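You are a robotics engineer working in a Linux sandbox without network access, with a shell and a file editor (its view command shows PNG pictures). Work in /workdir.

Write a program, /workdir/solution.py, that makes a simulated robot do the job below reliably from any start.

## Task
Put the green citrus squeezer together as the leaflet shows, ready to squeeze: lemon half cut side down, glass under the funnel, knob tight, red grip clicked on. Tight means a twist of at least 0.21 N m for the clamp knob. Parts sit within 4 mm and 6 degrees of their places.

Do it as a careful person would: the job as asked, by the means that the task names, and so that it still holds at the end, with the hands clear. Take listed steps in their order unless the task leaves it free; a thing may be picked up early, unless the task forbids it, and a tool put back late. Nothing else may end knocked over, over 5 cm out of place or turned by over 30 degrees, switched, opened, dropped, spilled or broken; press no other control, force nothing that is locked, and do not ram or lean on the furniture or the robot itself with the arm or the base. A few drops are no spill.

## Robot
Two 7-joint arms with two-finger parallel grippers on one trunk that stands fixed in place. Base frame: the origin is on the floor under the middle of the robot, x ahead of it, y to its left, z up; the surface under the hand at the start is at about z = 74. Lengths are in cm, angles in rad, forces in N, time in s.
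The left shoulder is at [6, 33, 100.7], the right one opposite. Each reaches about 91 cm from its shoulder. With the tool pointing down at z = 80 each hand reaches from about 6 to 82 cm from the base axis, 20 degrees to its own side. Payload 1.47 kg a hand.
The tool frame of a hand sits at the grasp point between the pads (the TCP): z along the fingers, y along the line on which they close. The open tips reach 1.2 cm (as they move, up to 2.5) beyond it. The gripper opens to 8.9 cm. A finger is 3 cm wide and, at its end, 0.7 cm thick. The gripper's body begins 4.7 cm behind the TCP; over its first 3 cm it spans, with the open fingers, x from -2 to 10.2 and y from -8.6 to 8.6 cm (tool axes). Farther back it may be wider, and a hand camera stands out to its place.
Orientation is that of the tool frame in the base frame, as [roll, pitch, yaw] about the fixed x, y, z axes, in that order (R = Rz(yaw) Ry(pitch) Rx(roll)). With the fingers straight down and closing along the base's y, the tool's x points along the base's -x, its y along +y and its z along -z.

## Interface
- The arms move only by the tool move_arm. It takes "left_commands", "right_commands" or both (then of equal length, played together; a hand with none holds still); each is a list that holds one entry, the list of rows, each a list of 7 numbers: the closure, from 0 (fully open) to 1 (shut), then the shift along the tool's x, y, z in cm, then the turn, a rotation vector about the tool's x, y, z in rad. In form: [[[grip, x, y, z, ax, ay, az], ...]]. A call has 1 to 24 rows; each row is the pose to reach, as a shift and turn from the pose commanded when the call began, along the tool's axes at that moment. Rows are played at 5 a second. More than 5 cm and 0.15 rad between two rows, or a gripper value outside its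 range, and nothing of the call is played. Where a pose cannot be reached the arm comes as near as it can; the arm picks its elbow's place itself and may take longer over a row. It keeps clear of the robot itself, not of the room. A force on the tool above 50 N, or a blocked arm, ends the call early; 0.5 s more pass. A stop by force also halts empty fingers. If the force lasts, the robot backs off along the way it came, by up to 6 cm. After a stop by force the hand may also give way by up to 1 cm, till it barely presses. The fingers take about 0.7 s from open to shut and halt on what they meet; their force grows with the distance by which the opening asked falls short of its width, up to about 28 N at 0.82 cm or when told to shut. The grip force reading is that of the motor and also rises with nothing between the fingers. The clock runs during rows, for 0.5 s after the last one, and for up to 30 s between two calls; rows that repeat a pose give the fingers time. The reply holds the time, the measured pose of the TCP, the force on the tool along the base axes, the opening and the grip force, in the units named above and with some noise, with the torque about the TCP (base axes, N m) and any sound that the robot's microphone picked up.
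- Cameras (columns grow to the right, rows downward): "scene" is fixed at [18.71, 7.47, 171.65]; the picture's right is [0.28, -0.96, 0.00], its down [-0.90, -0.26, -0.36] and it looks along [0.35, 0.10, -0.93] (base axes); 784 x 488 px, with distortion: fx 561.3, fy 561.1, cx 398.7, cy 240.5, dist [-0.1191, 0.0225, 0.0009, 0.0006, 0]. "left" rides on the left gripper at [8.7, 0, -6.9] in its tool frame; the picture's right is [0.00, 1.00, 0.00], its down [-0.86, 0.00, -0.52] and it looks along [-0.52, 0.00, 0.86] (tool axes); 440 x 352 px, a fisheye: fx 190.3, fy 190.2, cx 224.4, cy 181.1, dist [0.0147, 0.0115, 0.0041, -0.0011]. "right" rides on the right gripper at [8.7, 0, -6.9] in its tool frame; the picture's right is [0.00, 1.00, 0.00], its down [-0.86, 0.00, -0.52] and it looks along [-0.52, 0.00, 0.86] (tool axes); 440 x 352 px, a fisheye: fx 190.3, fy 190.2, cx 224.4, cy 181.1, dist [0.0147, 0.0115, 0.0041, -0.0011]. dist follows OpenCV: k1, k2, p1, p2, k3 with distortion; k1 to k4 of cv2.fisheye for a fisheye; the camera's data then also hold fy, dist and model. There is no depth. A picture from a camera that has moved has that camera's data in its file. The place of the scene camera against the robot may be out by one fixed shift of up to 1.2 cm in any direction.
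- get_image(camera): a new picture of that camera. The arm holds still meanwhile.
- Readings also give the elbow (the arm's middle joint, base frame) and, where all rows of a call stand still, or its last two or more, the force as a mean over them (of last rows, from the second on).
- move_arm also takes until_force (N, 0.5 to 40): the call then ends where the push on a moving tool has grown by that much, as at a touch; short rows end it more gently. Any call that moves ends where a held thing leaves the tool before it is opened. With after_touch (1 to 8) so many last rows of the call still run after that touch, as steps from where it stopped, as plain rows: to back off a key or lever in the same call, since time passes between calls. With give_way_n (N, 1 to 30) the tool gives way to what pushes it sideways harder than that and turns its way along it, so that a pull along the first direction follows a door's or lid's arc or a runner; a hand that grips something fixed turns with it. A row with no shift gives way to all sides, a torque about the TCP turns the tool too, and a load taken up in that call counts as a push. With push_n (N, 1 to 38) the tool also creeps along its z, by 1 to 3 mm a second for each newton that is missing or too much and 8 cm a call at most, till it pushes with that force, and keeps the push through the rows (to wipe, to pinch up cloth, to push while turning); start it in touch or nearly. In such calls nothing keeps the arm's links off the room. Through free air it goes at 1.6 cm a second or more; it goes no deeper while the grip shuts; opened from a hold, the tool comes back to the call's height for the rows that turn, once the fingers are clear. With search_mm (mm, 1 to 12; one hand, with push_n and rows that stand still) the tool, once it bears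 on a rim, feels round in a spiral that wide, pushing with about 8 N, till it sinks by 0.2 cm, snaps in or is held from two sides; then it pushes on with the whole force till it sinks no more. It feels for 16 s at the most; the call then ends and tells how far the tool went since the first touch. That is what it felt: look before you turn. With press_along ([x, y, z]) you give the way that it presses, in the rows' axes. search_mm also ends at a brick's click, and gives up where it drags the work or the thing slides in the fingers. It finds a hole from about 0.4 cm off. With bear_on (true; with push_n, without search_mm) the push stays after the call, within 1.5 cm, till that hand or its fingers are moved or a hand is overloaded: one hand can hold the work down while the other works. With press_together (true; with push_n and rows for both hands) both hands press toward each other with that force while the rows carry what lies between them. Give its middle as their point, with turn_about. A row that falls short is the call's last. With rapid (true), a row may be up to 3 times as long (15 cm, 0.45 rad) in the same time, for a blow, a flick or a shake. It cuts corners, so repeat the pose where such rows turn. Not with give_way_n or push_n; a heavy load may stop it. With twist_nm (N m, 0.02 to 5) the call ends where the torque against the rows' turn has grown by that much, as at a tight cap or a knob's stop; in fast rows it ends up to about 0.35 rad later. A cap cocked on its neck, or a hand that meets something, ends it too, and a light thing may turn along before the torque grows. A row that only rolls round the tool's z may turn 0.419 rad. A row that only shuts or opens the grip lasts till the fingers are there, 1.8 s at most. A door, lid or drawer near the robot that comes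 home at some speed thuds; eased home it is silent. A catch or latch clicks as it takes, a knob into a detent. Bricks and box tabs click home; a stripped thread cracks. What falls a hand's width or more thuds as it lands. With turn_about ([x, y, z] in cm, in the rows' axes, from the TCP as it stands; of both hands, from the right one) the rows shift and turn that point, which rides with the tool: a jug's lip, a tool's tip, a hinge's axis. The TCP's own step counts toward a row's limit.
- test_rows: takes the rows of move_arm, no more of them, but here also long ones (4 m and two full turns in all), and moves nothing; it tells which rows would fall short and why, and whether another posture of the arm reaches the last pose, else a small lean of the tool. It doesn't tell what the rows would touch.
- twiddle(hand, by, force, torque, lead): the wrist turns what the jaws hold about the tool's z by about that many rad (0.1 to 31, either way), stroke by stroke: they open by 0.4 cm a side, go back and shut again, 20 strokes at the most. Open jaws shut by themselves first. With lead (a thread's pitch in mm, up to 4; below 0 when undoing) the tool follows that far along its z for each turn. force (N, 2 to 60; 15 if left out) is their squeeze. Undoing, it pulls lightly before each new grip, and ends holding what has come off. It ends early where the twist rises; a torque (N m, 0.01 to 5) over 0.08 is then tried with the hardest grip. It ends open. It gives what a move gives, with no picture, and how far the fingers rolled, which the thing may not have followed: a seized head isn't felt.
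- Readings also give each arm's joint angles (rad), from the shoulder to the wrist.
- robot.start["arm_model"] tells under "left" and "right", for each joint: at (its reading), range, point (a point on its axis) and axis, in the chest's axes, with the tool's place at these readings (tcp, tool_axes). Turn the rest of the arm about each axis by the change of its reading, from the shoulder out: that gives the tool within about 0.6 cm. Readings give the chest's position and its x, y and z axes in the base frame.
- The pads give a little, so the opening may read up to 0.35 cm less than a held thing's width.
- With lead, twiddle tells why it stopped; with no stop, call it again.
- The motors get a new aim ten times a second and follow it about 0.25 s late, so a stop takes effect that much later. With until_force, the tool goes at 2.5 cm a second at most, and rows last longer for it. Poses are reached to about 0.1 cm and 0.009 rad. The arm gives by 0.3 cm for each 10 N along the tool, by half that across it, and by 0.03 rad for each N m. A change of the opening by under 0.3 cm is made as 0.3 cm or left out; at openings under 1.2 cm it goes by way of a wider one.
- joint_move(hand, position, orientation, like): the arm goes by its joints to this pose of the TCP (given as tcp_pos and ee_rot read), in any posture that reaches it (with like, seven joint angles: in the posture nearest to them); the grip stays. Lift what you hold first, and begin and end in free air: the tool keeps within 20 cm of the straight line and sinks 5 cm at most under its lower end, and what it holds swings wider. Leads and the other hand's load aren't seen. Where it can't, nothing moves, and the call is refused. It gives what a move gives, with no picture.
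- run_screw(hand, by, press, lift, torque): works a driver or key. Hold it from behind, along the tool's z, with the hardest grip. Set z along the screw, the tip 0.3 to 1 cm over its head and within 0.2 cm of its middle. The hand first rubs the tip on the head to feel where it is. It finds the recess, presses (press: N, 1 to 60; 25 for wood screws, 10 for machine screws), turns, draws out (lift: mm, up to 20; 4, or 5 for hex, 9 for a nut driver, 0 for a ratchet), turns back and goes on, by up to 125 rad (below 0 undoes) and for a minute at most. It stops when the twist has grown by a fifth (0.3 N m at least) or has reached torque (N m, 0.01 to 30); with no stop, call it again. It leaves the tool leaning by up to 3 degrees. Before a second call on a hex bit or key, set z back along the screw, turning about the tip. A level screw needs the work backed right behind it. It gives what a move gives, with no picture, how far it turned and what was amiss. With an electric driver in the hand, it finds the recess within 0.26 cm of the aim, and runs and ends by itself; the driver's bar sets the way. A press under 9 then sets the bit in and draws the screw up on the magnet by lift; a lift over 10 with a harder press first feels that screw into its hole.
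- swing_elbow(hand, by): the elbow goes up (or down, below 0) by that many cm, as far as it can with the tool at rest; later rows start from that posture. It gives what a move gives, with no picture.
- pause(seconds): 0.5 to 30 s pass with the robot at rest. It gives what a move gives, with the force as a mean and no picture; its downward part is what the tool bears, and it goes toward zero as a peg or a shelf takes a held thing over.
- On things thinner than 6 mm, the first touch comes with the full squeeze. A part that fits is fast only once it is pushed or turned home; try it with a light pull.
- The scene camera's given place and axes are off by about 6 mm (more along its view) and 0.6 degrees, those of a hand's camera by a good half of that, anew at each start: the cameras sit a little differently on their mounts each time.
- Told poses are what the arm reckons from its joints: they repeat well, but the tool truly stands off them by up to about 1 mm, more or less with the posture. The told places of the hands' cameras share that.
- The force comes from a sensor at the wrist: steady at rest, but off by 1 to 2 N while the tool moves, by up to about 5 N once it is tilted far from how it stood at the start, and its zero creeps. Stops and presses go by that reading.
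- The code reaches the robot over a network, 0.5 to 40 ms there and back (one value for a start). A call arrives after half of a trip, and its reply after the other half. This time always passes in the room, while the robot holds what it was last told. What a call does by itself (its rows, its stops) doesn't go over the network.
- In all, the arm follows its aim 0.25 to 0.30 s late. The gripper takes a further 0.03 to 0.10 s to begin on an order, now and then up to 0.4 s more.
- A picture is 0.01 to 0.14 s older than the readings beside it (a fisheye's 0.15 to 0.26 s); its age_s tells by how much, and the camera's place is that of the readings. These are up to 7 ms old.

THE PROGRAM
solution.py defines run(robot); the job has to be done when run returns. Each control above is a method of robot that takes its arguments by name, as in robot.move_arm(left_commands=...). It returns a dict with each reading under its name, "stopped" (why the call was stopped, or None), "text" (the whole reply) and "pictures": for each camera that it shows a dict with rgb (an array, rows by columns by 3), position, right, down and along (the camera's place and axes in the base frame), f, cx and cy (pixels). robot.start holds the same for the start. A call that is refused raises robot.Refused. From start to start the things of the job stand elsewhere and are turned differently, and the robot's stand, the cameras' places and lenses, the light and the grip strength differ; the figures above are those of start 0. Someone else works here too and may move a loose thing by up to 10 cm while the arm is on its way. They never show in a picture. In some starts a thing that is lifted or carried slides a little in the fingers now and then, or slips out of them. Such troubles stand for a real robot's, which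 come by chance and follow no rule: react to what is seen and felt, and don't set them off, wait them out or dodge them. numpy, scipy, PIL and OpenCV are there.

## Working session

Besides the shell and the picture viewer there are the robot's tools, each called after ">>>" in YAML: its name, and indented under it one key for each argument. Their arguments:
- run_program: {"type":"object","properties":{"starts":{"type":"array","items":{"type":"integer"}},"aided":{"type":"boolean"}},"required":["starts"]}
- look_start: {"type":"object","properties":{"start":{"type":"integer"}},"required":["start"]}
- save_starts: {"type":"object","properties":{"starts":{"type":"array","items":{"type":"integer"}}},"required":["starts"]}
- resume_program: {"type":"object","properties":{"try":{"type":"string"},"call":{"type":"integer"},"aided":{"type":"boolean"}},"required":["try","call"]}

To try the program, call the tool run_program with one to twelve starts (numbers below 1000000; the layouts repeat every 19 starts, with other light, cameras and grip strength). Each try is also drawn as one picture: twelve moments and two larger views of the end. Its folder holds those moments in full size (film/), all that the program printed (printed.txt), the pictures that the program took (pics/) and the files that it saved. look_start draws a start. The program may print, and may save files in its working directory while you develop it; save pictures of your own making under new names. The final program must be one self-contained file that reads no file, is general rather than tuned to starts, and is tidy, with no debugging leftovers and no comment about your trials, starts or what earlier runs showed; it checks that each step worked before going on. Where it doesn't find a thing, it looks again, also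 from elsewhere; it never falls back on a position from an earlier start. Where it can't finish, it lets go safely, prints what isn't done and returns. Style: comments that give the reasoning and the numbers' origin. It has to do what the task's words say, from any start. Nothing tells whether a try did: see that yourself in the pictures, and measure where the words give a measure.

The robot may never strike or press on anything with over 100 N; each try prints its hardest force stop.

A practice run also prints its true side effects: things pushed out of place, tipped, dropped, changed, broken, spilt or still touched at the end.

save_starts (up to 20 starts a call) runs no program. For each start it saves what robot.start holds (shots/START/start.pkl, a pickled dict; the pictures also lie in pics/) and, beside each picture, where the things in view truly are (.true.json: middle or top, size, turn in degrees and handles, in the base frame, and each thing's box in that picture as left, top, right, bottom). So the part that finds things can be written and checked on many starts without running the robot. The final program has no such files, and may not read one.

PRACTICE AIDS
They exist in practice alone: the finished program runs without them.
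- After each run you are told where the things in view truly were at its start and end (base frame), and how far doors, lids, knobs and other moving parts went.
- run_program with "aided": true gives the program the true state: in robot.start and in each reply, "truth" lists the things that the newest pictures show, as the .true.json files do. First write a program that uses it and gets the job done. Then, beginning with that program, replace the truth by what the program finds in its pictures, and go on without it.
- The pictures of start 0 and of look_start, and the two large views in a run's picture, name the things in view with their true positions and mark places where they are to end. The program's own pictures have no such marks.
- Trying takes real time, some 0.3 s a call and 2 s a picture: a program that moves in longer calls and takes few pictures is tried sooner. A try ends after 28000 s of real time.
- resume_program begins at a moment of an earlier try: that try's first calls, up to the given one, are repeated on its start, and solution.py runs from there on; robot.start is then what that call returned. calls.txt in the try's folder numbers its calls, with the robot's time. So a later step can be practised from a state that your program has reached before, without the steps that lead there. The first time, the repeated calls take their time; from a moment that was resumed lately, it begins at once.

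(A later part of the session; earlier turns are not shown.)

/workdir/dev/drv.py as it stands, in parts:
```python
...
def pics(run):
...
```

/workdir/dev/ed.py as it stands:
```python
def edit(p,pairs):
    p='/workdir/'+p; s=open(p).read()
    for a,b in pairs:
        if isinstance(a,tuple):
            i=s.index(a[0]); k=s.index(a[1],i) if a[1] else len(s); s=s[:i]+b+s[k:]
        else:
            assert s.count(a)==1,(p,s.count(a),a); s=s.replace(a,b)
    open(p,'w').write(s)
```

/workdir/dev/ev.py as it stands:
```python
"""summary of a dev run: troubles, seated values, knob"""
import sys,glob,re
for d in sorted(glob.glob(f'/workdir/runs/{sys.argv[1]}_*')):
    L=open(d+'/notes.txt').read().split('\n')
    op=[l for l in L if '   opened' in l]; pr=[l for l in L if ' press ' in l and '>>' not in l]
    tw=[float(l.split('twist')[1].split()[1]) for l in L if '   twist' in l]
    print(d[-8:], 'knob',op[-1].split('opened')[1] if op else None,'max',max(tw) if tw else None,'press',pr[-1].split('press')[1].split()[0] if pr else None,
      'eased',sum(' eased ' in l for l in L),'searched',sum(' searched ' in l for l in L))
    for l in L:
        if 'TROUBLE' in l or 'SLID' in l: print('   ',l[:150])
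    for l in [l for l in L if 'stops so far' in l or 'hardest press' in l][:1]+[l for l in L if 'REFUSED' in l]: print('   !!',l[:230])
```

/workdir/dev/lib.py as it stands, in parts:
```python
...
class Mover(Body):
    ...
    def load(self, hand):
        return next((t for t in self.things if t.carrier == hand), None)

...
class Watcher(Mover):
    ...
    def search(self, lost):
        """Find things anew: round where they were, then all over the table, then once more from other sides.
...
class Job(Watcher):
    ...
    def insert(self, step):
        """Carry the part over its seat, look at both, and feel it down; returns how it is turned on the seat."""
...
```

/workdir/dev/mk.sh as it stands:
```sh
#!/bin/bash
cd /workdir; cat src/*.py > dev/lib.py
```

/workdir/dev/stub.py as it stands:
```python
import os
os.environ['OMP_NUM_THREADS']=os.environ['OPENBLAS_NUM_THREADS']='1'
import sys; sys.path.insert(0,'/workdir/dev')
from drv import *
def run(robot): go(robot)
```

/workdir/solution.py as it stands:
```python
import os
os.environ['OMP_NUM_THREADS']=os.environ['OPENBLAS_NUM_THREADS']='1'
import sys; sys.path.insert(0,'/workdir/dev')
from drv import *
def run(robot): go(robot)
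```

>>> resume_program:
  try: "057_start115"
  call: 439
  aided: true

```text
start 115: the program ran to its end; ended at 1132 s after 97 calls; force stops 0; side effects: none; picture: runs/058_start115/film.png
truly, at the start (base frame, cm): squeezer stand middle [58.6, 4.5, 85.8], turned -97.0 degrees; drip dish middle [44.9, 1.8, 74.7], turned 105.0 degrees; juice glass middle [49.8, 27.3, 76.8], turned -48.0 degrees; spacer sleeve middle [47.7, 38.9, 76.4], turned 107.0 degrees; spacer sleeve middle [74.4, 15.4, 76.4], turned 47.0 degrees; funnel bracket middle [62.2, 37.4, 74.9], turned -151.0 degrees; juice funnel middle [65.2, 21.9, 76.2], turned 64.0 degrees; round strainer middle [78.0, 0.7, 74.8], turned -25.0 degrees; small lemon half middle [47.3, -17.1, 75.7], turned 7.0 degrees; squeezer head middle [58.3, -15.0, 78.1], turned -4.0 degrees; lever rod middle [83.1, -21.3, 74.7], turned 113.0 degrees; clamp knob middle [43.0, -29.4, 75.0], turned -56.0 degrees; lever grip middle [52.1, -26.9, 75.2], turned -85.0 degrees
truly, at the end (base frame, cm): squeezer stand middle [58.7, 4.5, 85.8], turned -97.0 degrees; drip dish middle [57.2, 4.6, 76.1], turned -114.0 degrees; juice glass middle [57.3, 4.6, 78.5], turned 154.0 degrees; spacer sleeve middle [63.3, 3.9, 87.8], turned -22.0 degrees; spacer sleeve middle [63.4, 3.9, 81.2], turned 22.0 degrees; funnel bracket middle [59.0, 4.5, 84.5], turned -97.0 degrees; juice funnel middle [57.2, 4.7, 84.4], turned -124.0 degrees; round strainer middle [57.3, 4.7, 86.7], turned 12.0 degrees; small lemon half middle [57.3, 4.7, 87.8], turned -122.0 degrees; squeezer head middle [59.4, 3.9, 94.3], turned -98.0 degrees; lever rod middle [60.5, 1.2, 101.0], turned 101.0 degrees; clamp knob middle [63.3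, 3.9, 97.2], turned -21.0 degrees; lever grip middle [62.8, 0.9, 106.8], turned -93.0 degrees; crank knob middle [51.2, 50.5, 75.6], turned -90.0 degrees; mill paddle middle [50.2, 61.0, 78.7], turned -90.0 degrees; crown nut middle [60.2, 50.5, 74.8], turned -90.0 degrees
493 11grip the grip lies the other way round None []
DONE 1131.6 cpu 14
```

```bash
cd /workdir && ls -d runs/058*; grep -v " press \|true-mine" runs/058_start115/notes.txt | cut -c1-200
```

```text
runs/058_start115
 448 p94     917 restand 3 0.64 [0.04 0.07 -0.01]
 456 p96     944 host head 2 0.58 [-0.07 0.04 0.02 | 0.4 0.5 -0.0]
 460 p96     962 reach rod right 17 12 [80.35 -19.53 82.16] tilt 35.98 cost 3.63
 461 p97     962 hover rod 0.75 [0.01 -0.44 -0.31 | -2.9 -0.0 -0.1]
 465 p97     970 closed rod 1.00 28.00
 469 p99     972 hold 34.09 40.60 [-0.22 0.00 0.21 | 0.1 2.8 -0.1] [-0.13 0.00 0.30]
 476 p100    997 hold 36.57 39.71 [0.12 -0.01 0.07 | -0.1 -1.5 0.1] [0.08 -0.01 0.03]
 476 p100    997 stand 0.00 0.00 0.00 [0.00 0.00 0.00]
 479 p100   1002 lowered -0.39 [-0.50 -1.30 -0.90]
 482 p101   1005 seated 1 0.61 [0.11 -0.11 -0.22] 0.00
 482 p101   1005 == state 11 call 482 cpu 9
 490 p103   1032 host rod 2 0.61 [-0.05 0.03 -0.09 | 1.5 -1.2 5.7]
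 492 p103   1042 reach grip right 8 9 [51.58 -26.62 83.29] tilt 0.32 cost 0.26
 493 p104   1042 hover grip 0.78 [0.02 0.07 0.16 | -0.4 -0.0 0.0]
 493 p104   1042 TROUBLE the grip lies the other way round None []
 499 p106   1058 host rod 2 0.58 [0.01 -0.01 0.04 | 0.2 -0.0 -0.5]
 501 p106   1069 reach grip right 23 10 [52.34 -27.09 83.27] tilt 0.39 cost 0.26
 502 p107   1069 hover grip 0.81 [0.05 0.03 0.03 | 0.2 -0.0 -0.0]
 506 p107   1077 closed grip 2.36 27.50
 510 p109   1080 hold 74.53 76.72 [0.03 -0.00 -0.03 | 0.0 -0.2 -0.0] [0.03 -0.00 -0.03]
 513 p110   1088 hold 67.69 80.64 [0.05 -0.00 0.02 | -0.0 -0.9 0.0] [0.03 -0.00 0.02]
 513 p110   1088 stand 0.00 0.00 0.00 [0.00 0.00 0.00]
 516 p110   1094 lowered -0.17 [-0.20 -1.40 0.10]
 519 p111   1097 seated 1 0.84 [0.01 0.11 -0.19] 0.00
 522 p111   1109      >> move_arm {'stopped': "stopped in row 11 (right hand): the force on the tool changed by as much as was asked; the commanded pose now lies on the row's line, as far along as the
 523 p111   1110      >> move_arm {'stopped': "stopped in row 3 (right hand): the force on the tool changed by as much as was asked; the commanded pose now lies on the row's line, as far along as the 
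 533 p111   1120      >> move_arm {'heard': 'snap'}
 534 p111   1121 == state 12 call 534 cpu 14
```

```bash
cd /workdir && cat >> dev/ev.py <<'E'
    for l in [l for l in L if 'stops so far' in l or 'hardest press' in l][:1]+[l for l in L if 'REFUSED' in l]: print('   !!',l[:230])
E
python3 - <<'E'
import sys; sys.path.insert(0,'/workdir/dev')
from ed import edit
edit('dev/ev.py',[("if ' press ' in l]","if ' press ' in l and '>>' not in l]")])
E
cp dev/stub.py solution.py; dev/mk.sh
```

```text
(no output)
```

>>> run_program:
  starts: [118,119,120,121,122,123]
  aided: true

```text
start 118: the program ran to its end; ended at 1244 s after 575 calls; force stops 0; side effects: none; picture: runs/059_start118/film.png
truly, at the start (base frame, cm): squeezer stand middle [58.2, 10.0, 85.8], turned -90.0 degrees; drip dish middle [47.4, 25.4, 74.7], turned -173.0 degrees; juice glass middle [46.1, 38.1, 76.8], turned -153.0 degrees; spacer sleeve middle [44.7, 8.7, 76.4], turned -152.0 degrees; spacer sleeve middle [59.8, 27.0, 76.4], turned 40.0 degrees; funnel bracket middle [59.6, 39.2, 74.9], turned -142.0 degrees; juice funnel middle [70.7, 25.5, 76.2], turned 16.0 degrees; round strainer middle [63.8, -23.7, 74.8], turned -134.0 degrees; small lemon half middle [70.2, -2.9, 75.7], turned 158.0 degrees; squeezer head middle [73.3, 11.2, 78.1], turned -39.0 degrees; lever rod middle [59.8, -9.7, 74.7], turned 99.0 degrees; clamp knob middle [41.9, -3.6, 75.0], turned -178.0 degrees; lever grip middle [72.0, -11.5, 75.2], turned -61.0 degrees
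truly, at the end (base frame, cm): squeezer stand middle [58.2, 10.0, 85.8], turned -90.0 degrees; drip dish middle [56.6, 10.0, 76.1], turned -149.0 degrees; juice glass middle [56.6, 9.9, 78.5], turned -124.0 degrees; spacer sleeve middle [62.9, 10.0, 87.8], turned 146.0 degrees; funnel bracket middle [58.5, 10.0, 84.5], turned -90.0 degrees; juice funnel middle [56.6, 10.0, 84.4], turned -59.0 degrees; round strainer middle [56.5, 10.1, 86.7], turned -75.0 degrees; small lemon half middle [56.8, 10.2, 87.8], turned -40.0 degrees; squeezer head middle [59.0, 9.4, 94.3], turned -90.0 degrees; lever rod middle [60.5, 7.0, 101.0], turned 94.0 degrees; clamp knob middle [62.9, 10.0, 97.2], turned 100.0 degrees; lever grip middle [62.8, 7.0, 106.8], turned -88.0 degrees; crank knob middle [46.2, 55.5, 75.6], turned -90.0 degrees; mill paddle middle [45.2, 66.0, 78.7], turned -90.0 degrees; crown nut middle [55.2, 55.5, 74.8], turned -90.0 degrees; thumb nut middle [55.2, 62.0, 74.6], turned -90.0 degrees
69 0dish the dish not where expected None []
DONE 1244.4 cpu 69

start 119: the program ran to its end; ended at 1356 s after 626 calls; force stops 0; side effects: none; picture: runs/059_start119/film.png
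truly, at the start (base frame, cm): squeezer stand middle [55.5, 7.0, 85.8], turned -1.0 degrees; drip dish middle [38.6, 15.3, 74.7], turned 151.0 degrees; juice glass middle [38.3, 4.3, 76.8], turned 176.0 degrees; spacer sleeve middle [63.9, -5.6, 76.4], turned -36.0 degrees; spacer sleeve middle [67.7, 5.4, 76.4], turned -52.0 degrees; funnel bracket middle [49.8, 36.4, 74.9], turned -102.0 degrees; juice funnel middle [60.1, 22.8, 76.2], turned 78.0 degrees; round strainer middle [35.6, -11.8, 74.8], turned 139.0 degrees; small lemon half middle [38.7, -21.8, 75.7], turned 167.0 degrees; squeezer head middle [53.5, -16.2, 78.1], turned 85.0 degrees; lever rod middle [57.8, -28.2, 74.7], turned 81.0 degrees; clamp knob middle [36.1, -2.7, 75.0], turned -116.0 degrees; lever grip middle [69.9, -18.2, 75.2], turned -104.0 degrees; crank knob middle [41.2, 45.5, 75.6], turned -90.0 degrees; crown nut middle [50.2, 45.5, 74.8], turned -90.0 degrees; thumb nut middle [50.2, 52.0, 74.6], turned -90.0 degrees
truly, at the end (base frame, cm): squeezer stand middle [50.7, 14.2, 85.8], turned 2.0 degrees; drip dish middle [50.8, 12.6, 76.1], turned 169.0 degrees; juice glass middle [51.0, 12.9, 78.5], turned 62.0 degrees; spacer sleeve middle [50.5, 18.9, 87.8], turned -37.0 degrees; spacer sleeve middle [50.5, 18.9, 81.2], turned -37.0 degrees; funnel bracket middle [50.7, 14.5, 84.5], turned 2.0 degrees; juice funnel middle [50.9, 12.6, 84.4], turned -130.0 degrees; round strainer middle [50.9, 12.6, 86.7], turned 80.0 degrees; small lemon half middle [50.8, 12.7, 87.8], turned 4.0 degrees; squeezer head middle [51.2, 15.0, 94.3], turned 2.0 degrees; lever rod middle [53.6, 16.5, 101.0], turned 107.0 degrees; clamp knob middle [50.6, 18.9, 97.2], turned -123.0 degrees;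 lever grip middle [53.5, 18.8, 106.8], turned -74.0 degrees; mill paddle middle [40.2, 56.0, 78.7], turned -90.0 degrees; crank knob middle [41.2, 45.5, 75.6], turned -90.0 degrees; thumb nut middle [50.2, 52.0, 74.6], turned -90.0 degrees
16 survey the stand not where expected
166 3bracket
177 3bracket the bracket doesn't go home None []
201 3bracket
DONE 1356.3 cpu 82

start 120: the program ran to its end; ended at 1179 s after 585 calls; force stops 0; side effects: none; picture: runs/059_start120/film.png
truly, at the start (base frame, cm): squeezer stand middle [53.7, 10.1, 85.8], turned -86.0 degrees; drip dish middle [41.7, 45.8, 74.7], turned -154.0 degrees; juice glass middle [37.2, 22.9, 76.8], turned 176.0 degrees; spacer sleeve middle [48.9, 25.6, 76.4], turned -32.0 degrees; spacer sleeve middle [65.7, 17.0, 76.4], turned 166.0 degrees; funnel bracket middle [61.5, 40.0, 74.9], turned -27.0 degrees; juice funnel middle [59.2, 26.6, 76.2], turned -24.0 degrees; round strainer middle [39.4, 7.6, 74.8], turned 0.0 degrees; small lemon half middle [52.6, -11.3, 75.7], turned -15.0 degrees; squeezer head middle [53.2, -2.6, 78.1], turned 88.0 degrees; lever rod middle [61.4, -14.2, 74.7], turned 65.0 degrees; clamp knob middle [36.6, -19.7, 75.0], turned -129.0 degrees; lever grip middle [39.3, -1.1, 75.2], turned -81.0 degrees; crank knob middle [41.2, 60.5, 75.6], turned -90.0 degrees; crown nut middle [50.2, 60.5, 74.8], turned -90.0 degrees
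truly, at the end (base frame, cm): squeezer stand middle [53.7, 10.1, 85.8], turned -86.0 degrees; drip dish middle [52.3, 10.0, 76.1], turned -90.0 degrees; juice glass middle [52.3, 10.1, 78.5], turned 119.0 degrees; spacer sleeve middle [58.5, 10.4, 87.8], turned -17.0 degrees; funnel bracket middle [54.1, 10.1, 84.5], turned -87.0 degrees; juice funnel middle [52.3, 10.0, 84.4], turned -49.0 degrees; round strainer middle [52.4, 10.0, 86.7], turned 17.0 degrees; small lemon half middle [52.3, 10.1, 87.8], turned -29.0 degrees; squeezer head middle [54.6, 9.6, 94.3], turned -87.0 degrees; lever rod middle [56.2, 7.2, 101.0], turned 92.0 degrees; clamp knob middle [58.4, 10.4, 97.2], turned 25.0 degrees; lever grip middle [58.5, 7.4, 106.8], turned 102.0 degrees; crank knob middle [41.2, 60.5, 75.6], turned -90.0 degrees; crown nut middle [50.2, 60.5, 74.8], turned -90.0 degrees; mill paddle middle [40.2, 71.0, 78.7], turned -90.0 degrees; cup deck middle [55.7, -60.8, 75.7], turned -90.0 degrees
DONE 1178.8 cpu 69

start 121: the program ran to its end; ended at 1295 s after 583 calls; force stops 0; side effects: none; picture: runs/059_start121/film.png
truly, at the start (base frame, cm): squeezer stand middle [65.0, 16.5, 85.8], turned 85.0 degrees; drip dish middle [36.9, 29.6, 74.7], turned 174.0 degrees; juice glass middle [37.5, 48.2, 76.8], turned -103.0 degrees; spacer sleeve middle [44.9, 11.3, 76.4], turned 56.0 degrees; spacer sleeve middle [67.1, 28.6, 76.4], turned 8.0 degrees; funnel bracket middle [61.6, 46.0, 74.9], turned 125.0 degrees; juice funnel middle [46.8, 28.6, 76.2], turned 89.0 degrees; round strainer middle [46.3, 3.1, 74.8], turned -107.0 degrees; small lemon half middle [69.1, 0.4, 75.7], turned -122.0 degrees; squeezer head middle [36.6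, -20.4, 78.1], turned 24.0 degrees; lever rod middle [56.2, -8.1, 74.7], turned 71.0 degrees; clamp knob middle [39.0, -8.3, 75.0], turned 64.0 degrees; lever grip middle [45.7, -6.7, 75.2], turned -60.0 degrees
truly, at the end (base frame, cm): squeezer stand middle [64.6, 17.1, 85.8], turned 84.0 degrees; drip dish middle [66.2, 16.9, 76.1], turned 123.0 degrees; juice glass middle [66.3, 16.8, 78.5], turned 75.0 degrees; spacer sleeve middle [60.0, 17.6, 87.8], turned 95.0 degrees; spacer sleeve middle [60.0, 17.6, 81.2], turned 2.0 degrees; funnel bracket middle [64.3, 17.1, 84.5], turned 84.0 degrees; juice funnel middle [66.2, 16.9, 84.4], turned -112.0 degrees; round strainer middle [66.2, 16.8, 86.7], turned 97.0 degrees; small lemon half middle [66.3, 16.8, 87.8], turned 8.0 degrees; squeezer head middle [63.9, 17.8, 94.3], turned 84.0 degrees; lever rod middle [62.7, 20.3, 101.0], turned -77.0 degrees; clamp knob middle [60.0, 17.6, 97.2], turned -21.0 degrees; lever grip middle [60.4, 20.6, 106.8], turned 100.0 degrees; crank knob middle [41.2, 60.5, 75.6], turned -90.0 degrees; crown nut middle [50.2, 60.5, 74.8], turned -90.0 degrees; mill paddle middle [40.2, 71.0, 78.7], turned -90.0 degrees
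112 1glass
151 3bracket the bracket not where expected None []
168 3bracket
203 4funnel
DONE 1294.7 cpu 82

start 122: the program ran to its end; ended at 1256 s after 607 calls; force stops 0; side effects: none; picture: runs/059_start122/film.png
truly, at the start (base frame, cm): squeezer stand middle [60.3, -0.9, 85.8], turned -93.0 degrees; drip dish middle [52.9, 32.1, 74.7], turned 157.0 degrees; juice glass middle [72.0, 23.2, 76.8], turned 59.0 degrees; spacer sleeve middle [70.6, -11.2, 76.4], turned -43.0 degrees; spacer sleeve middle [72.1, 3.8, 76.4], turned -179.0 degrees; funnel bracket middle [60.1, 15.9, 74.9], turned -99.0 degrees; juice funnel middle [43.4, 6.0, 76.2], turned -95.0 degrees; round strainer middle [45.0, -7.9, 74.8], turned -81.0 degrees; small lemon half middle [48.7, -32.1, 75.7], turned -119.0 degrees; squeezer head middle [56.7, -14.8, 78.1], turned 114.0 degrees; lever rod middle [69.8, -23.2, 74.7], turned 90.0 degrees; clamp knob middle [44.6, -22.1, 75.0], turned 53.0 degrees; lever grip middle [62.7, -25.3, 75.2], turned -106.0 degrees; crank knob middle [46.2, 45.5, 75.6], turned -90.0 degrees; crown nut middle [55.2, 45.5, 74.8], turned -90.0 degrees
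truly, at the end (base frame, cm): squeezer stand middle [60.4, -1.1, 85.8], turned -95.0 degrees; drip dish middle [58.9, -1.0, 76.1], turned 135.0 degrees; juice glass middle [59.0, -1.0, 78.5], turned -7.0 degrees; spacer sleeve middle [65.1, -1.6, 87.8], turned -139.0 degrees; spacer sleeve middle [65.1, -1.6, 81.2], turned 145.0 degrees; funnel bracket middle [60.7, -1.2, 84.5], turned -96.0 degrees; juice funnel middle [58.9, -1.0, 84.4], turned 110.0 degrees; round strainer middle [59.0, -1.1, 86.7], turned -102.0 degrees; small lemon half middle [59.0, -0.8, 87.8], turned -108.0 degrees; squeezer head middle [61.2, -1.8, 94.3], turned -96.0 degrees; lever rod middle [62.4, -4.4, 101.0], turned 82.0 degrees; clamp knob middle [65.1, -1.6, 97.2], turned -38.0 degrees; lever grip middle [64.7, -4.7, 106.8], turned -100.0 degrees; mill paddle middle [45.2, 56.0, 78.7], turned -90.0 degrees; crank knob middle [46.2, 45.5, 75.6], turned -90.0 degrees; thumb nut middle [55.2, 52.0, 74.6], turned -90.0 degrees
DONE 1256.3 cpu 64

start 123: the program ran to its end; ended at 1151 s after 552 calls; force stops 0; side effects: none; picture: runs/059_start123/film.png
truly, at the start (base frame, cm): squeezer stand middle [52.0, -1.9, 85.8], turned 168.0 degrees; drip dish middle [37.5, -4.0, 74.7], turned -37.0 degrees; juice glass middle [46.8, 13.3, 76.8], turned -68.0 degrees; spacer sleeve middle [62.0, -20.6, 76.4], turned 133.0 degrees; spacer sleeve middle [48.5, 27.6, 76.4], turned -171.0 degrees; funnel bracket middle [67.4, 14.2, 74.9], turned 179.0 degrees; juice funnel middle [67.3, 0.9, 76.2], turned 132.0 degrees; round strainer middle [60.9, -37.3, 74.8], turned 137.0 degrees; small lemon half middle [41.3, -38.1, 75.7], turned 76.0 degrees; squeezer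 head middle [46.9, -26.2, 78.1], turned -66.0 degrees; lever rod middle [70.3, -25.6, 74.7], turned 98.0 degrees; clamp knob middle [40.7, -14.3, 75.0], turned 113.0 degrees; lever grip middle [64.4, -8.2, 75.2], turned -82.0 degrees
truly, at the end (base frame, cm): squeezer stand middle [52.0, -1.9, 85.8], turned 168.0 degrees; drip dish middle [52.3, -0.4, 76.1], turned -101.0 degrees; juice glass middle [52.4, -0.3, 78.5], turned -141.0 degrees; spacer sleeve middle [50.9, -6.5, 81.2], turned 106.0 degrees; spacer sleeve middle [50.9, -6.5, 87.8], turned -153.0 degrees; funnel bracket middle [51.9, -2.2, 84.5], turned 168.0 degrees; juice funnel middle [52.3, -0.3, 84.4], turned 75.0 degrees; round strainer middle [52.4, -0.2, 86.7], turned -174.0 degrees; small lemon half middle [52.4, -0.3, 87.8], turned -64.0 degrees; squeezer head middle [51.3, -2.6, 94.3], turned 167.0 degrees; lever rod middle [48.6, -3.5, 101.0], turned -30.0 degrees; clamp knob middle [51.0, -6.5, 97.2], turned 160.0 degrees; lever grip middle [48.1, -5.8, 106.8], turned 147.0 degrees; crank knob middle [41.2, 40.5, 75.6], turned -90.0 degrees; thumb nut middle [50.2, 52.5, 74.6], turned -90.0 degrees; thumb nut middle [50.2, 47.0, 74.6], turned -90.0 degrees
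208 5strainer
245 6lemon the lemon not where expected None ['thud']
268 6lemon the lemon not where expected None ['thud']
DONE 1151.1 cpu 73
```

```bash
cd /workdir; python3 dev/ev.py 059
```

```text
start118 knob  37.96 0.34 max 0.34 press 22.23 eased 12 searched 2
      69 p19     206 TROUBLE the dish not where expected None []
start119 knob  37.70 0.34 max 0.34 press 25.67 eased 11 searched 7
      16 p4       36 TROUBLE the stand not where expected
     166 p46     408 SLID
     177 p46     430 TROUBLE the bracket doesn't go home None []
     201 p52     480 SLID
start120 knob  38.47 0.45 max 0.45 press 20.69 eased 13 searched 2
start121 knob  38.26 0.44 max 0.44 press 16.21 eased 12 searched 4
     112 p31     316 SLID
     151 p38     403 TROUBLE the bracket not where expected None []
     168 p44     434 SLID
     203 p52     524 SLID
start122 knob  38.35 0.41 max 0.39 press 23.84 eased 12 searched 5
start123 knob  38.33 0.62 max 0.62 press 20.23 eased 11 searched 0
     208 p53     506 SLID
     245 p59     570 TROUBLE the lemon not where expected None ['thud']
     268 p64     615 TROUBLE the lemon not where expected None ['thud']
```

```bash
cd /workdir && cat > dev/m1.py <<'E'
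"""offsets (mm) of the loose parts from the stand's cup axis: right after fitting, and at the end"""
import sys,glob,pickle,numpy as np
K={'drip dish':'dish','juice glass':'glass','juice funnel':'funnel','round strainer':'strainer','small lemon half':'lemon'}
for d in sorted(sum((glob.glob(f'/workdir/runs/{p}_*') for p in sys.argv[1:]),[])):
    hist={k:[] for k in K.values()}
    with open(d+'/pics.pkl','rb') as f:
        while True:
            try: e=pickle.load(f)
            except EOFError: break
            T={t['name']:t for t in e['truth'] or []}
            if 'squeezer stand' not in T: continue
            s=T['squeezer stand']; a=np.radians(s['yaw']-90); c=np.array(s['centre'][:2])+1.55*np.array([np.cos(a),np.sin(a)])
            R=np.array([[np.cos(a),np.sin(a)],[-np.sin(a),np.cos(a)]])
            for n,k in K.items():
                if n in T:
                    o=R@(np.array(T[n]['centre'][:2])-c)
                    if np.linalg.norm(o)<1 and T[n]['centre'][2]<dict(dish=76.3,glass=78.7,funnel=84.6,strainer=86.9,lemon=88)[k]: hist[k].append(o*10)
    print(d[-12:],*['%s %s>%s'%(k[:3],np.mean(h[:3],0).round(1),np.mean(h[-12:],0).round(1)) for k,h in hist.items() if k in('dish','glass','lemon') and h])
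E
python3 dev/m1.py 037 038 045 056 057 059; awk '$1>=95 && $1<=210' runs/059_start119/notes.txt | grep -v "near\|>>" | cut -c1-170 | head -60
```

```text
/037_start79 dis [-1.2 -0. ]>[-0.2  0.5] gla [-1. -1.]>[ 0.  -0.5] lem [ 1.2 -1.6]>[-2.2  0. ]
/037_start80 dis [-0.5 -1. ]>[-0.5  0. ] gla [-0.5 -1. ]>[-1.5  0. ] lem [ 2.5 -2. ]>[ 0.5 -1. ]
/037_start81 dis [ 0.5 -0.7]>[0.5 0.1] gla [0.5 0.3]>[0.5 0.1] lem [-0.5 -0.7]>[-1.5 -0. ]
/037_start82 dis [-0.5 -0.8]>[-0.5  0.2] gla [-0.4  2.2]>[-0.3  3.2] lem [0.5 0.2]>[-0.5  0.2]
/037_start83 dis [-1.4 -0.8]>[-0.4 -0.7] gla [-0.4 -0.7]>[-0.4 -0.7] lem [-0.4 -0.7]>[-1.5  0.2]
/038_start84 dis [-1.5 -0.5]>[-1.5 -0.3] gla [-1.5  0.5]>[-1.5  0.7] lem [ 0.5 -0.4]>[-1.5 -0.3]
/038_start85 dis [-0.2  0.2]>[ 0.  -0.8] gla [-1. -1.]>[-1.7 -2.2] lem [ 0.  -0.8]>[-0.8 -2. ]
/038_start87 dis [-1.4  0.3]>[-1.4  0.3] gla [-1.5 -0.7]>[-2.5 -0.6] lem [ 0.5 -1. ]>[-0.6 -1.8]
/038_start91 dis [ 0.3 -0.4]>[-0.6 -0.6] gla [ 2.2 -1.1]>[ 1.2 -1.4] lem [1.6 0.2]>[-0.6 -0.6]
/038_start94 dis [-0.5  0. ]>[-0.5  1. ] gla [-1.5  1. ]>[-1.5  1. ] lem [ 0.5 -0. ]>[-0.5  1. ]
/038_start98 dis [ 0.  -0.8]>[-0.2  0.2] gla [-1.2 -0. ]>[-1.4  1. ] lem [1.8 0.6]>[0.6 1.4]
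045_start100 dis [-0.5 -0.3]>[-0.5  0.5] gla [ 0.5 -0.3]>[0.5 0.6] lem [ 0.5 -1.3]>[-0.5 -0.5]
045_start101 dis [-0.3  1.4]>[0.7 1.6] gla [-1.5 -0.5]>[-1.5 -0.2] lem [ 0.5 -0.7]>[-0.6 -1.3]
045_start102 dis [-0.5 -0.5]>[-1.5 -0.5] gla [-0.5 -0.5]>[-1.5 -0.5]
045_start103 dis [-0.4 -1.2]>[-0.4 -1.2] gla [-0.4 -1.2]>[-0.4 -1.2] lem [-0.4 -1.2]>[-2.4 -2.3]
045_start104 dis [-0.2  0.2]>[-1.2 -0. ] gla [0.8 0.4]>[-0.2  0.2] lem [-1.2 -0. ]>[-2.2 -0.2]
045_start105 dis [-1.5  2. ]>[-1.5  2. ] gla [-1.5 -0. ]>[-1.5 -0. ]
056_start106 dis [-0.4  0.2]>[-1.4  0.5] gla [-1.2  1.3]>[-2.4  0.6] lem [ 0.4 -1.9]>[-0.6 -1.6]
056_start107 dis [-1.2 -0.3]>[-1.2 -0.3] gla [-0.  -1.1]>[-0.  -1.1] lem [0.6 1.1]>[-0.4  0.9]
056_start108 dis [0.6 1.2]>[0.6 1.2] gla [1.6 1.1]>[0.6 1.2] lem [2.6 1.1]>[1.6 2.1]
056_start109 dis [-1.4 -0.3]>[-1.4 -0.3] gla [-0.5  0.8]>[-0.5  0.8] lem [ 0.6 -0. ]>[ 0.6 -0. ]
056_start110 dis [-0.6 -0.1]>[-0.6 -0.1] gla [-0.  -1.4]>[-1. -1.] lem [1.6 0.2]>[-0.6 -0.1]
056_start111 dis [0.8 0.7]>[0.6 0.9] gla [-0.4 -0.1]>[-0.5 -0. ] lem [-1.2  1. ]>[-2.4  1.1]
057_start112 dis [-0.5 -0.7]>[-0.5 -0. ] gla [-0.5 -0.7]>[-1.5 -1. ] lem [-1.5 -0.8]>[-2.5 -0. ]
057_start113 dis [-0.5 -1. ]>[-0.5  0. ] gla [ 0.5 -2. ]>[ 0.5 -1. ] lem [ 0.5 -2. ]>[-0.5 -2. ]
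057_start114 dis [0.5 0.2]>[0.5 0.2] gla [-0.5 -0.8]>[-0.5 -0.8] lem [-0.5  0.2]>[-1.5 -0.7]
057_start115 dis [-1.5  0.7]>[-0.5  0.8] gla [-1.5  0.7]>[-1.5  0.7] lem [-1.4 -0.3]>[-1.4 -0.3]
057_start116 dis [-1.2 -0.5]>[-1.2 -0.5] gla [-1.2 -0.5]>[-1.  -1.5] lem [-0.2 -0.3]>[-1.2 -0.5]
057_start117 dis [-0.9  0. ]>[-0.7 -0.9] gla [-1.9 -0.3]>[-1.6 -1.2] lem [0.7 1.5]>[-0.9  0. ]
059_start118 dis [ 0.5 -0. ]>[ 0.5 -0. ] gla [0.5 1. ]>[0.5 1. ] lem [-0.5 -2. ]>[-1.5 -2. ]
059_start119 dis [0.5 0.6]>[0.5 0.4] gla [-2.6  2.5]>[-2.4  2.5] lem [-0.5  0.5]>[-1.5  0.5]
059_start120 dis [-1.5  0. ]>[-1.5  0. ] gla [-0.5 -1. ]>[-1.5 -1. ] lem [-0.5 -1. ]>[-1.5 -1. ]
059_start121 dis [-0.4 -0.7]>[ 0.6 -0.3] gla [ 0.6 -0.6]>[ 1.7 -1.2] lem [ 0.7 -1.6]>[ 1.7 -1.2]
059_start122 dis [-0.5 -0.2]>[-0.5  0.3] gla [-0.5 -0.2]>[-1.5  0.2] lem [-0.4 -2.2]>[-1.3 -1.8]
059_start123 dis [-0.2  0.2]>[-0.2  0.2] gla [ 1.  -0.6]>[ 1.  -0.6] lem [ 2.  -0.4]>[ 1.  -0.6]
  96 p28     247 closed glass 5.08 27.60
 100 p30     250 hold 64.60 64.54 [0.01 -0.00 -0.01 | 0.0 0.1 -0.0] [0.01 -0.00 -0.01]
 100 p30     250        true-mine [-0.21 -0.12 -0.01] yaw 176.0 tilt 0
 104 p31     263 hold 33.98 41.36 [-0.11 0.00 -0.55 | -0.1 4.5 0.0] [0.13 0.01 -0.56]
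 104 p31     263        true-mine [0.30 0.07 0.22] yaw 58.0 tilt 3
 104 p31     263 stand 0.52 0.70 298.03 [-0.08 0.06 0.00]
 107 p31     268 lowered -0.28 [0.40 0.00 1.90]
 110 p32     270 seated 1 0.60 [0.07 0.24 -0.12] 0.00
 110 p32     270        true-mine [0.18 0.26 -0.11] yaw 58.0 tilt 0 | stand true-mine [-0.06 0.04 -0.35] yaw -2.0 tilt 0
 110 p32     270 == state 2 call 110 cpu 43
 111 p32     276 reach sleeve left 1 16 [69.17 10.63 83.67] tilt 42.28 cost 0.39
 112 p33     276 hover sleeve 0.77 [-0.05 -0.14 0.08 | 0.0 -0.0 -0.0]
 112 p33     276        true-mine [0.05 0.05 -0.13] yaw -52.0 tilt 0
 116 p33     285 closed sleeve 2.88 27.60
 120 p35     288 hold 47.11 47.24 [-0.01 -0.00 -0.00 | -0.0 0.7 0.0] [0.01 0.00 -0.01]
 120 p35     288        true-mine [0.02 0.08 -0.10] yaw -53.0 tilt 0
 122 p36     292 hold 43.98 44.72 [-0.00 -0.00 -0.00 | 0.0 0.5 -0.0] [0.02 -0.00 -0.01]
 122 p36     292        true-mine [0.01 0.14 -0.07] yaw -42.0 tilt 0
 122 p36     292 stand 0.66 0.68 265.77 [-0.01 0.09 -0.00]
 134 p36     317 lowered 2.97 [-2.10 -3.40 1.80]
 135 p36     339 searched [0.08 -0.28 -0.04 | -0.1 -0.0 2.4] 
 135 p36     339 lowered -0.04 [0.20 -1.70 10.90]
 138 p37     342 seated 1 0.75 [-0.29 0.08 0.05] 0.00
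 144 p39     358 seated 3 0.68 [-0.31 0.18 0.08] 0.00
 144 p39     358        true-mine [-0.29 0.11 -0.16] yaw -40.0 tilt 0 | stand true-mine [-0.16 0.14 -0.35] yaw -1.0 tilt 0
 144 p39     358 == state 3 call 144 cpu 45
 153 p42     384 restand 3 0.67 [-0.12 0.12 0.02]
 155 p42     392 reach bracket left 1 13 [59.34 34.46 82.06] tilt 39.59 cost 0.95
 156 p43     392 hover bracket 0.68 [0.27 -0.11 0.01 | 0.0 0.0 -0.1]
 156 p43     392        true-mine [0.19 -0.17 -0.11] yaw -102.0 tilt 0
 160 p43     400 closed bracket 2.72 28.10
 164 p45     402 hold 68.46 68.83 [-0.00 -0.00 -0.00 | -0.0 0.0 -0.0] [-0.00 0.00 -0.00]
 164 p45     402        true-mine [0.27 -0.13 -0.16] yaw -102.0 tilt 0
 166 p46     408 hold 8.01 71.74 [0.13 0.00 0.18 | 0.1 1.2 -0.0] [0.24 -0.01 0.24]
 166 p46     408 SLID
 166 p46     408        true-mine [0.02 0.17 -0.38] yaw -1.0 tilt 7
 166 p46     408 stand 0.67 0.67 260.30 [0.00 0.07 0.00]
 170 p46     414 lowered 12.10 [-0.70 -3.20 1.60]
 171 p46     417 searched [0.24 0.02 11.41 | 0.0 -0.2 0.1] 
 173 p46     419 lowered 11.40 [-0.10 -1.00 1.80]
 174 p46     426 searched [0.19 -0.07 11.33 | 0.9 -0.6 0.5] 
 176 p46     428 lowered 11.32 [0.30 -0.80 1.70]
 177 p46     430 TROUBLE the bracket doesn't go home None []
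 190 p49     459 restand 3 0.68 [-0.12 0.12 0.01]
 192 p49     470 reach bracket left 1 14 [50.81 42.39 81.89] tilt 40.28 cost 0.69
 193 p50     470 hover bracket 0.64 [-0.03 0.07 0.03 | 0.0 -0.0 -0.2]
 193 p50     470        true-mine [0.24 0.20 -0.04] yaw -30.0 tilt 0
 197 p50     478 closed bracket 2.72 28.10
 201 p52     480 hold 36.71 72.81 [-0.10 -0.00 0.12 | 0.0 7.0 0.0] [0.54 -0.00 0.44]
 201 p52     480 SLID
 201 p52     480        true-mine [0.08 0.08 0.63] yaw -30.0 tilt 0
 203 p53     486 hold 73.79 74.48 [-0.00 0.00 0.00 | 0.1 -0.0 0.0] [-0.00 -0.01 0.00]
 203 p53     486        true-mine [-0.03 0.15 0.65] yaw 0.0 tilt 7
 203 p53     486 stand 0.67 0.68 222.79 [-0.02 0.11 0.00]
 207 p53     492 lowered 11.45 [-0.40 -1.20 2.00]
 208 p53     512 searched [0.09 0.02 3.66 | 0.0 1.3 -1.0] 
```

```bash
cd /workdir && cat > dev/m2.py <<'E'
import sys,glob,re,numpy as np
kind=sys.argv[1]; rows=[]
for d in sorted(sum((glob.glob(f'/workdir/runs/{p}_*') for p in sys.argv[2:]),[])):
    L=open(d+'/notes.txt').read().split('\n'); cur=None; se=[]
    for l in L:
        m=re.search(r'closed (\w+)',l)
        if m: cur=m[1]; se=[]
        m=re.search(r'seated (\d) ([\d.]+) \[(.*?)\]',l)
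        if m: se.append((int(m[1]),float(m[2]),np.array(m[3].split(),float)))
        m=re.search(r'true-mine \[(.*?)\].*\| stand true-mine \[(.*?)\]',l)
        if m and cur==kind and se:
            t=np.array(m[1].split(),float); s=np.array(m[2].split(),float); rows.append((d[-9:],se,t,s))
for n,se,t,s in rows: print(n,*[f'{k}:{sc:.2f} {x[:2]}' for k,sc,x in se],'true',t[:2],'stand',s[:2],'off %.2f'%np.linalg.norm((t-s)[:2]))
E=np.array([se[0][2][:2]-t[:2] for n,se,t,s in rows]); print('1-view error rms',np.sqrt((E**2).sum(1).mean()),'max',np.linalg.norm(E,axis=1).max())
E=np.array([se[-1][2][:2]-t[:2] for n,se,t,s in rows if len(se)>1]); print('3-view error rms',np.sqrt((E**2).sum(1).mean()),len(E))
E
python3 dev/m2.py glass 037 038 045 056 057 059; python3 dev/m2.py lemon 045 056 057 059 | tail -2;  sed -n '/^class Unknown/,/^def support/p' src/40_vision.py
```

```text
7_start79 1:0.59 [-0.07 -0.04] true [0.08 0.07] stand [-0. -0.] off 0.11
7_start80 1:0.58 [-0.03 -0.02] true [ 0.05 -0.01] stand [ 0.03 -0.1 ] off 0.09
7_start81 1:0.55 [-0.01 -0.08] true [ 0.05 -0.03] stand [0.01 0.05] off 0.09
7_start82 1:0.52 [ 0.05 -0.13] true [-0.04 -0.04] stand [-0.15  0.27] off 0.33
7_start83 1:0.54 [-0.01 -0.03] true [ 0.1  -0.08] stand [ 0.1  -0.02] off 0.06
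8_start84 1:0.49 [ 0.03 -0.12] true [ 0.12 -0.02] stand [0.   0.04] off 0.13
8_start85 1:0.47 [ 0.03 -0.03] true [ 0.04 -0.09] stand [-0.02 -0.01] off 0.10
8_start87 1:0.57 [0.08 0.02] true [0.12 0.05] stand [ 0.02 -0.02] off 0.12
8_start91 1:0.57 [-0.    0.27] true [0.04 0.29] stand [0.02 0.01] off 0.28
8_start94 1:0.62 [ 0.1  -0.09] true [ 0.16 -0.13] stand [ 0.05 -0.01] off 0.16
8_start98 1:0.60 [ 0.01 -0.05] true [ 0.09 -0.13] stand [ 0.01 -0.1 ] off 0.09
_start100 1:0.56 [-0.04 -0.13] true [-0.03 -0.08] stand [0. 0.] off 0.09
_start101 1:0.52 [0.05 0.08] true [0.09 0.  ] stand [-0.02 -0.04] off 0.12
_start102 1:0.57 [-0.03 -0.  ] true [-0.02  0.01] stand [-0.    0.06] off 0.05
_start103 1:0.58 [-0.1  -0.05] true [0.06 0.06] stand [ 0.05 -0.05] off 0.11
_start104 1:0.55 [-0.06  0.04] true [-0.03  0.04] stand [-0.01 -0.07] off 0.11
_start105 1:0.59 [0.05 0.03] true [0.1  0.08] stand [-0.01  0.08] off 0.11
_start106 1:0.53 [ 0.05 -0.12] true [ 0.12 -0.12] stand [0.01 0.01] off 0.17
_start107 1:0.53 [-0.05  0.09] true [0.   0.04] stand [ 0.02 -0.05] off 0.09
_start108 1:0.59 [0.06 0.06] true [0.1  0.06] stand [-0.09 -0.06] off 0.22
_start109 1:0.47 [ 0.02 -0.1 ] true [ 0.01 -0.09] stand [ 0.01 -0.  ] off 0.09
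_start110 1:0.61 [-0.03  0.01] true [ 0.12 -0.08] stand [ 0.   -0.16] off 0.14
_start111 1:0.61 [0.01 0.04] true [0.02 0.01] stand [ 0.02 -0.  ] off 0.01
_start112 1:0.61 [0.01 0.07] true [-0.01  0.02] stand [-0.03 -0.06] off 0.08
_start113 1:0.64 [-0.13  0.07] true [-0.06  0.07] stand [ 0.02 -0.12] off 0.21
_start114 1:0.53 [0.02 0.03] true [0.09 0.09] stand [0.07 0.02] off 0.07
_start115 1:0.64 [ 0.05 -0.02] true [ 0.06 -0.12] stand [-0.04 -0.02] off 0.14
_start116 1:0.46 [ 0.   -0.02] true [ 0.   -0.05] stand [-0.02  0.04] off 0.09
_start117 1:0.59 [ 0.04 -0.04] true [0.17 0.09] stand [0.01 0.1 ] off 0.16
_start118 1:0.54 [-0.08 -0.08] true [-0.01 -0.2 ] stand [ 0.08 -0.09] off 0.14
_start119 1:0.60 [0.07 0.24] true [0.18 0.26] stand [-0.06  0.04] off 0.33
_start120 1:0.59 [-0.    0.22] true [-0.04  0.14] stand [-0.05  0.05] off 0.09
_start121 1:0.61 [ 0.17 -0.09] true [ 0.06 -0.07] stand [-0.03 -0.01] off 0.11
_start122 1:0.61 [0.06 0.01] true [0.1  0.01] stand [0.09 0.  ] off 0.01
_start123 1:0.59 [0.07 0.06] true [0.08 0.07] stand [ 0.01 -0.05] off 0.14
1-view error rms 0.09786287782986385 max 0.194164878389476
1-view error rms 0.12448153346546244 max 0.2408318915758459
3-view error rms 0.09999999999999999 23
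class Unknown:
    """A thing whose pose is in doubt by sigma (three shifts, three turns) along the axes of pivot."""

    def __init__(self, thing, sigma, pivot=None):
        self.thing, self.start = thing, thing.pose.copy()
        self.sigma = np.maximum(np.array(sigma, float), 1e-5)
        self.pivot = pose(thing.middle) if pivot is None else pivot
        self.x = np.zeros(6)

    def move(self, by):
        self.x = self.x + by
        self.thing.pose = self.pivot @ pose(self.x[:3], self.x[3:]) @ inv(self.pivot) @ self.start

    @property
    def moved_pivot(self):
        return self.pivot @ pose(self.x[:3])


def sightings(thing, pictures, others):
    found = [Sighting(thing, picture, others) for picture in pictures
             if thing.kind != "hand" or picture.camera.name == thing.carrier]
    return [s for s in found if len(s.points) >= 6]


def support(thing, pictures, others, tolerance=0.8):Traceback (most recent call last):
  File "/workdir/dev/m2.py", line 15, in <module>
    E=np.array([se[-1][2][:2]-t[:2] for n,se,t,s in rows if len(se)>1]); print('3-view error rms',np.sqrt((E**2).sum(1).mean()),len(E))
                                                                                                          ~~~~~~~~~~^^^
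    return umr_sum(a, axis, dtype, out, keepdims, initial, where)
numpy.exceptions.AxisError: axis 1 is out of bounds for array of dimension 1
```

```bash
cd /workdir && grep -n "stand\|eased\|TROUBLE\|calibrated" runs/037_start82/notes.txt | head -24 | cut -c1-200; for r in 038_start85 057_start113 056_start108; do grep -m2 "| stand" runs/$r/notes.txt | cut -c1-200; done
```

```text
1:  16 p4       36 TROUBLE the stand not where expected
2:  48 p16     112 calibrated [0.64 0.73 0.71 0.71 0.69 0.72 0.67 0.71]
3:  70 p24     188 found stand leaflet lemon sleeve sleeve head dish funnel knob strainer grip bracket glass rod other
15:  84 p28     226 stand 0.39 0.61 219.50 [0.04 -0.06 0.01]
19:  90 p29     233        true-mine [0.06 0.16 0.23] yaw 111.0 tilt 4 | stand true-mine [-0.15 0.27 -0.24] yaw -87.0 tilt 0
31: 105 p33     268 stand 0.16 0.65 294.22 [-0.15 0.25 -0.02]
35: 111 p34     275        true-mine [-0.04 -0.04 0.21] yaw 59.0 tilt 4 | stand true-mine [-0.15 0.27 -0.24] yaw -87.0 tilt 0
42: 115 p35     287   near stand 0.54 219.94
48: 125 p38     301 stand 0.47 0.65 242.67 [-0.12 0.19 0.02]
57: 135 p39     329        true-mine [-0.18 0.18 -0.04] yaw 169.0 tilt 0 | stand true-mine [-0.15 0.27 -0.24] yaw -87.0 tilt 0
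59: 143 p42     346 restand 3 0.65 [-0.22 0.16 -0.01]
67: 153 p44     362 TROUBLE the bracket not where expected None []
78: 173 p50     407 stand 0.51 0.67 88.11 [-0.15 0.05 -0.01]
82: 181 p51     426        true-mine [0.12 0.09 -0.14] yaw -87.0 tilt 2 | stand true-mine [0.07 0.11 -0.25] yaw -87.0 tilt 0
88: 184 p52     434   near stand 0.76 105.00
94: 195 p55     453 stand 0.46 0.66 257.62 [0.15 0.07 0.00]
98: 201 p56     462        true-mine [0.09 -0.01 -0.02] yaw 84.0 tilt 2 | stand true-mine [0.07 0.11 -0.25] yaw -87.0 tilt 0
112: 222 p62     506 stand 0.42 0.67 265.46 [0.14 -0.01 0.00]
113: 226 p62     510 eased [0.03 -0.03 0.82 | 0.2 0.0 -15.3] 0.00 [0.03 -0.01 -0.02]
114: 227 p62     511 eased [0.02 -0.04 0.73 | 0.2 0.0 -15.3] 0.30 [0.04 -0.04 -0.00]
115: 228 p62     512 eased [0.01 -0.04 0.46 | 0.2 0.0 -15.2] -0.20 [0.06 -0.05 -0.01]
116: 229 p62     513 eased [0.01 -0.06 0.46 | 0.2 0.0 -15.3] 0.20 [0.04 -0.03 -0.02]
117: 230 p62     514 eased [-0.00 -0.04 0.22 | 0.2 0.0 -15.2] 0.00 [0.02 -0.03 -0.01]
118: 231 p62     515 eased [-0.01 -0.03 0.20 | 0.3 0.1 -15.3] 2.10 [0.01 -0.08 -0.03]
  86 p23     236        true-mine [-0.06 0.01 -0.05] yaw 94.0 tilt 0 | stand true-mine [-0.02 -0.01 -0.32] yaw 168.0 tilt 0
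 105 p28     266        true-mine [0.04 -0.09 -0.08] yaw 24.0 tilt 0 | stand true-mine [-0.02 -0.01 -0.32] yaw 168.0 tilt 0
  78 p23     198        true-mine [0.03 -0.03 0.00] yaw 45.0 tilt 0 | stand true-mine [0.02 -0.12 -0.27] yaw -90.0 tilt 0
  98 p28     235        true-mine [-0.06 0.07 -0.02] yaw -80.0 tilt 0 | stand true-mine [0.02 -0.12 -0.27] yaw -90.0 tilt 0
 103 p28     262        true-mine [-0.00 0.06 0.03] yaw 177.0 tilt 0 | stand true-mine [-0.09 -0.06 -0.24] yaw 93.0 tilt 0
 122 p33     297        true-mine [0.10 0.06 0.01] yaw -20.0 tilt 0 | stand true-mine [-0.09 -0.06 -0.24] yaw 93.0 tilt 0
```

```bash
cd /workdir && cat > dev/m3.py <<'E'
import sys,glob,re,numpy as np
rows=[]
for d in sorted(sum((glob.glob(f'/workdir/runs/{p}_*') for p in sys.argv[1:]),[])):
    L=open(d+'/notes.txt').read().split('\n'); cur=None; last=None; prev=None
    for l in L:
        m=re.search(r'closed (\w+)',l)
        if m: cur=m[1]
        m=re.search(r'\d stand ([\d.]+) ([\d.]+) ([\d.]+) \[(.*?)\]',l)
        if m: last=(float(m[1]),float(m[2]),float(m[3]),np.array(m[4].split(),float))
        m=re.search(r'\| stand true-mine \[(.*?)\]',l)
        if m and last:
            s=np.array(m[1].split(),float); b,sc,o,x=last; last=None
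            if o>60: rows.append((d[-8:],cur,b/sc,np.linalg.norm(x*(1,1,6)),x,s[:2],np.linalg.norm(s[:2])))
print(len(rows))
for r in sorted(rows,key=lambda r:-r[3])[:22]: print(r[0],r[1],'%.2f %.2f'%r[2:4],r[4],r[5],'%.2f'%r[6])
E
python3 dev/m3.py 037 038 045 056 057 059
```

```text
297
start108 dish 0.89 0.49 [-0.48 -0.04  0.01] [-0.09 -0.06] 0.11
_start82 glass 0.25 0.32 [-0.15  0.25 -0.02] [-0.15  0.27] 0.31
start110 bracket 0.64 0.31 [-0.13  0.26  0.02] [ 0.   -0.16] 0.16
start102 dish 0.87 0.27 [-0.26 -0.03  0.01] [-0.    0.06] 0.06
start107 sleeve 0.88 0.26 [-0.01  0.19  0.03] [0.02 0.05] 0.05
_start79 sleeve 0.84 0.25 [ 0.17  0.06 -0.03] [-0.02 -0.02] 0.03
_start82 sleeve 0.72 0.25 [-0.12  0.19  0.02] [-0.15  0.27] 0.31
start109 head 0.69 0.25 [ 0.21  0.13 -0.  ] [-0.    0.04] 0.04
start118 glass 0.60 0.24 [0.1  0.21 0.01] [ 0.08 -0.09] 0.12
start120 sleeve 0.93 0.24 [0.04 0.2  0.02] [-0.05  0.05] 0.07
start101 sleeve 0.83 0.24 [0.06 0.14 0.03] [-0.02 -0.04] 0.04
start118 funnel 0.61 0.23 [0.12 0.19 0.01] [ 0.1  -0.15] 0.18
_start87 sleeve 0.89 0.22 [ 0.1  -0.16 -0.02] [ 0.02 -0.02] 0.03
start100 sleeve 0.97 0.22 [-0.02  0.21 -0.01] [-0.02  0.02] 0.03
start120 dish 0.71 0.22 [-0.02 -0.21 -0.01] [-0.05  0.05] 0.07
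start112 sleeve 0.90 0.22 [ 0.06 -0.17 -0.02] [-0.03 -0.06] 0.07
start110 sleeve 0.92 0.22 [ 0.05 -0.21 -0.  ] [ 0.   -0.16] 0.16
start101 sleeve 0.85 0.21 [0.08 0.19 0.01] [-0.04 -0.03] 0.05
start118 lemon 0.45 0.21 [ 0.   -0.2   0.01] [ 0.1  -0.15] 0.18
_start98 strainer 0.66 0.20 [ 0.04 -0.19 -0.01] [ 0.04 -0.08] 0.09
start107 sleeve 0.90 0.20 [ 0.18 -0.06 -0.01] [0.08 0.02] 0.08
start106 sleeve 0.93 0.19 [ 0.04 -0.14 -0.02] [0.01 0.01] 0.01
```

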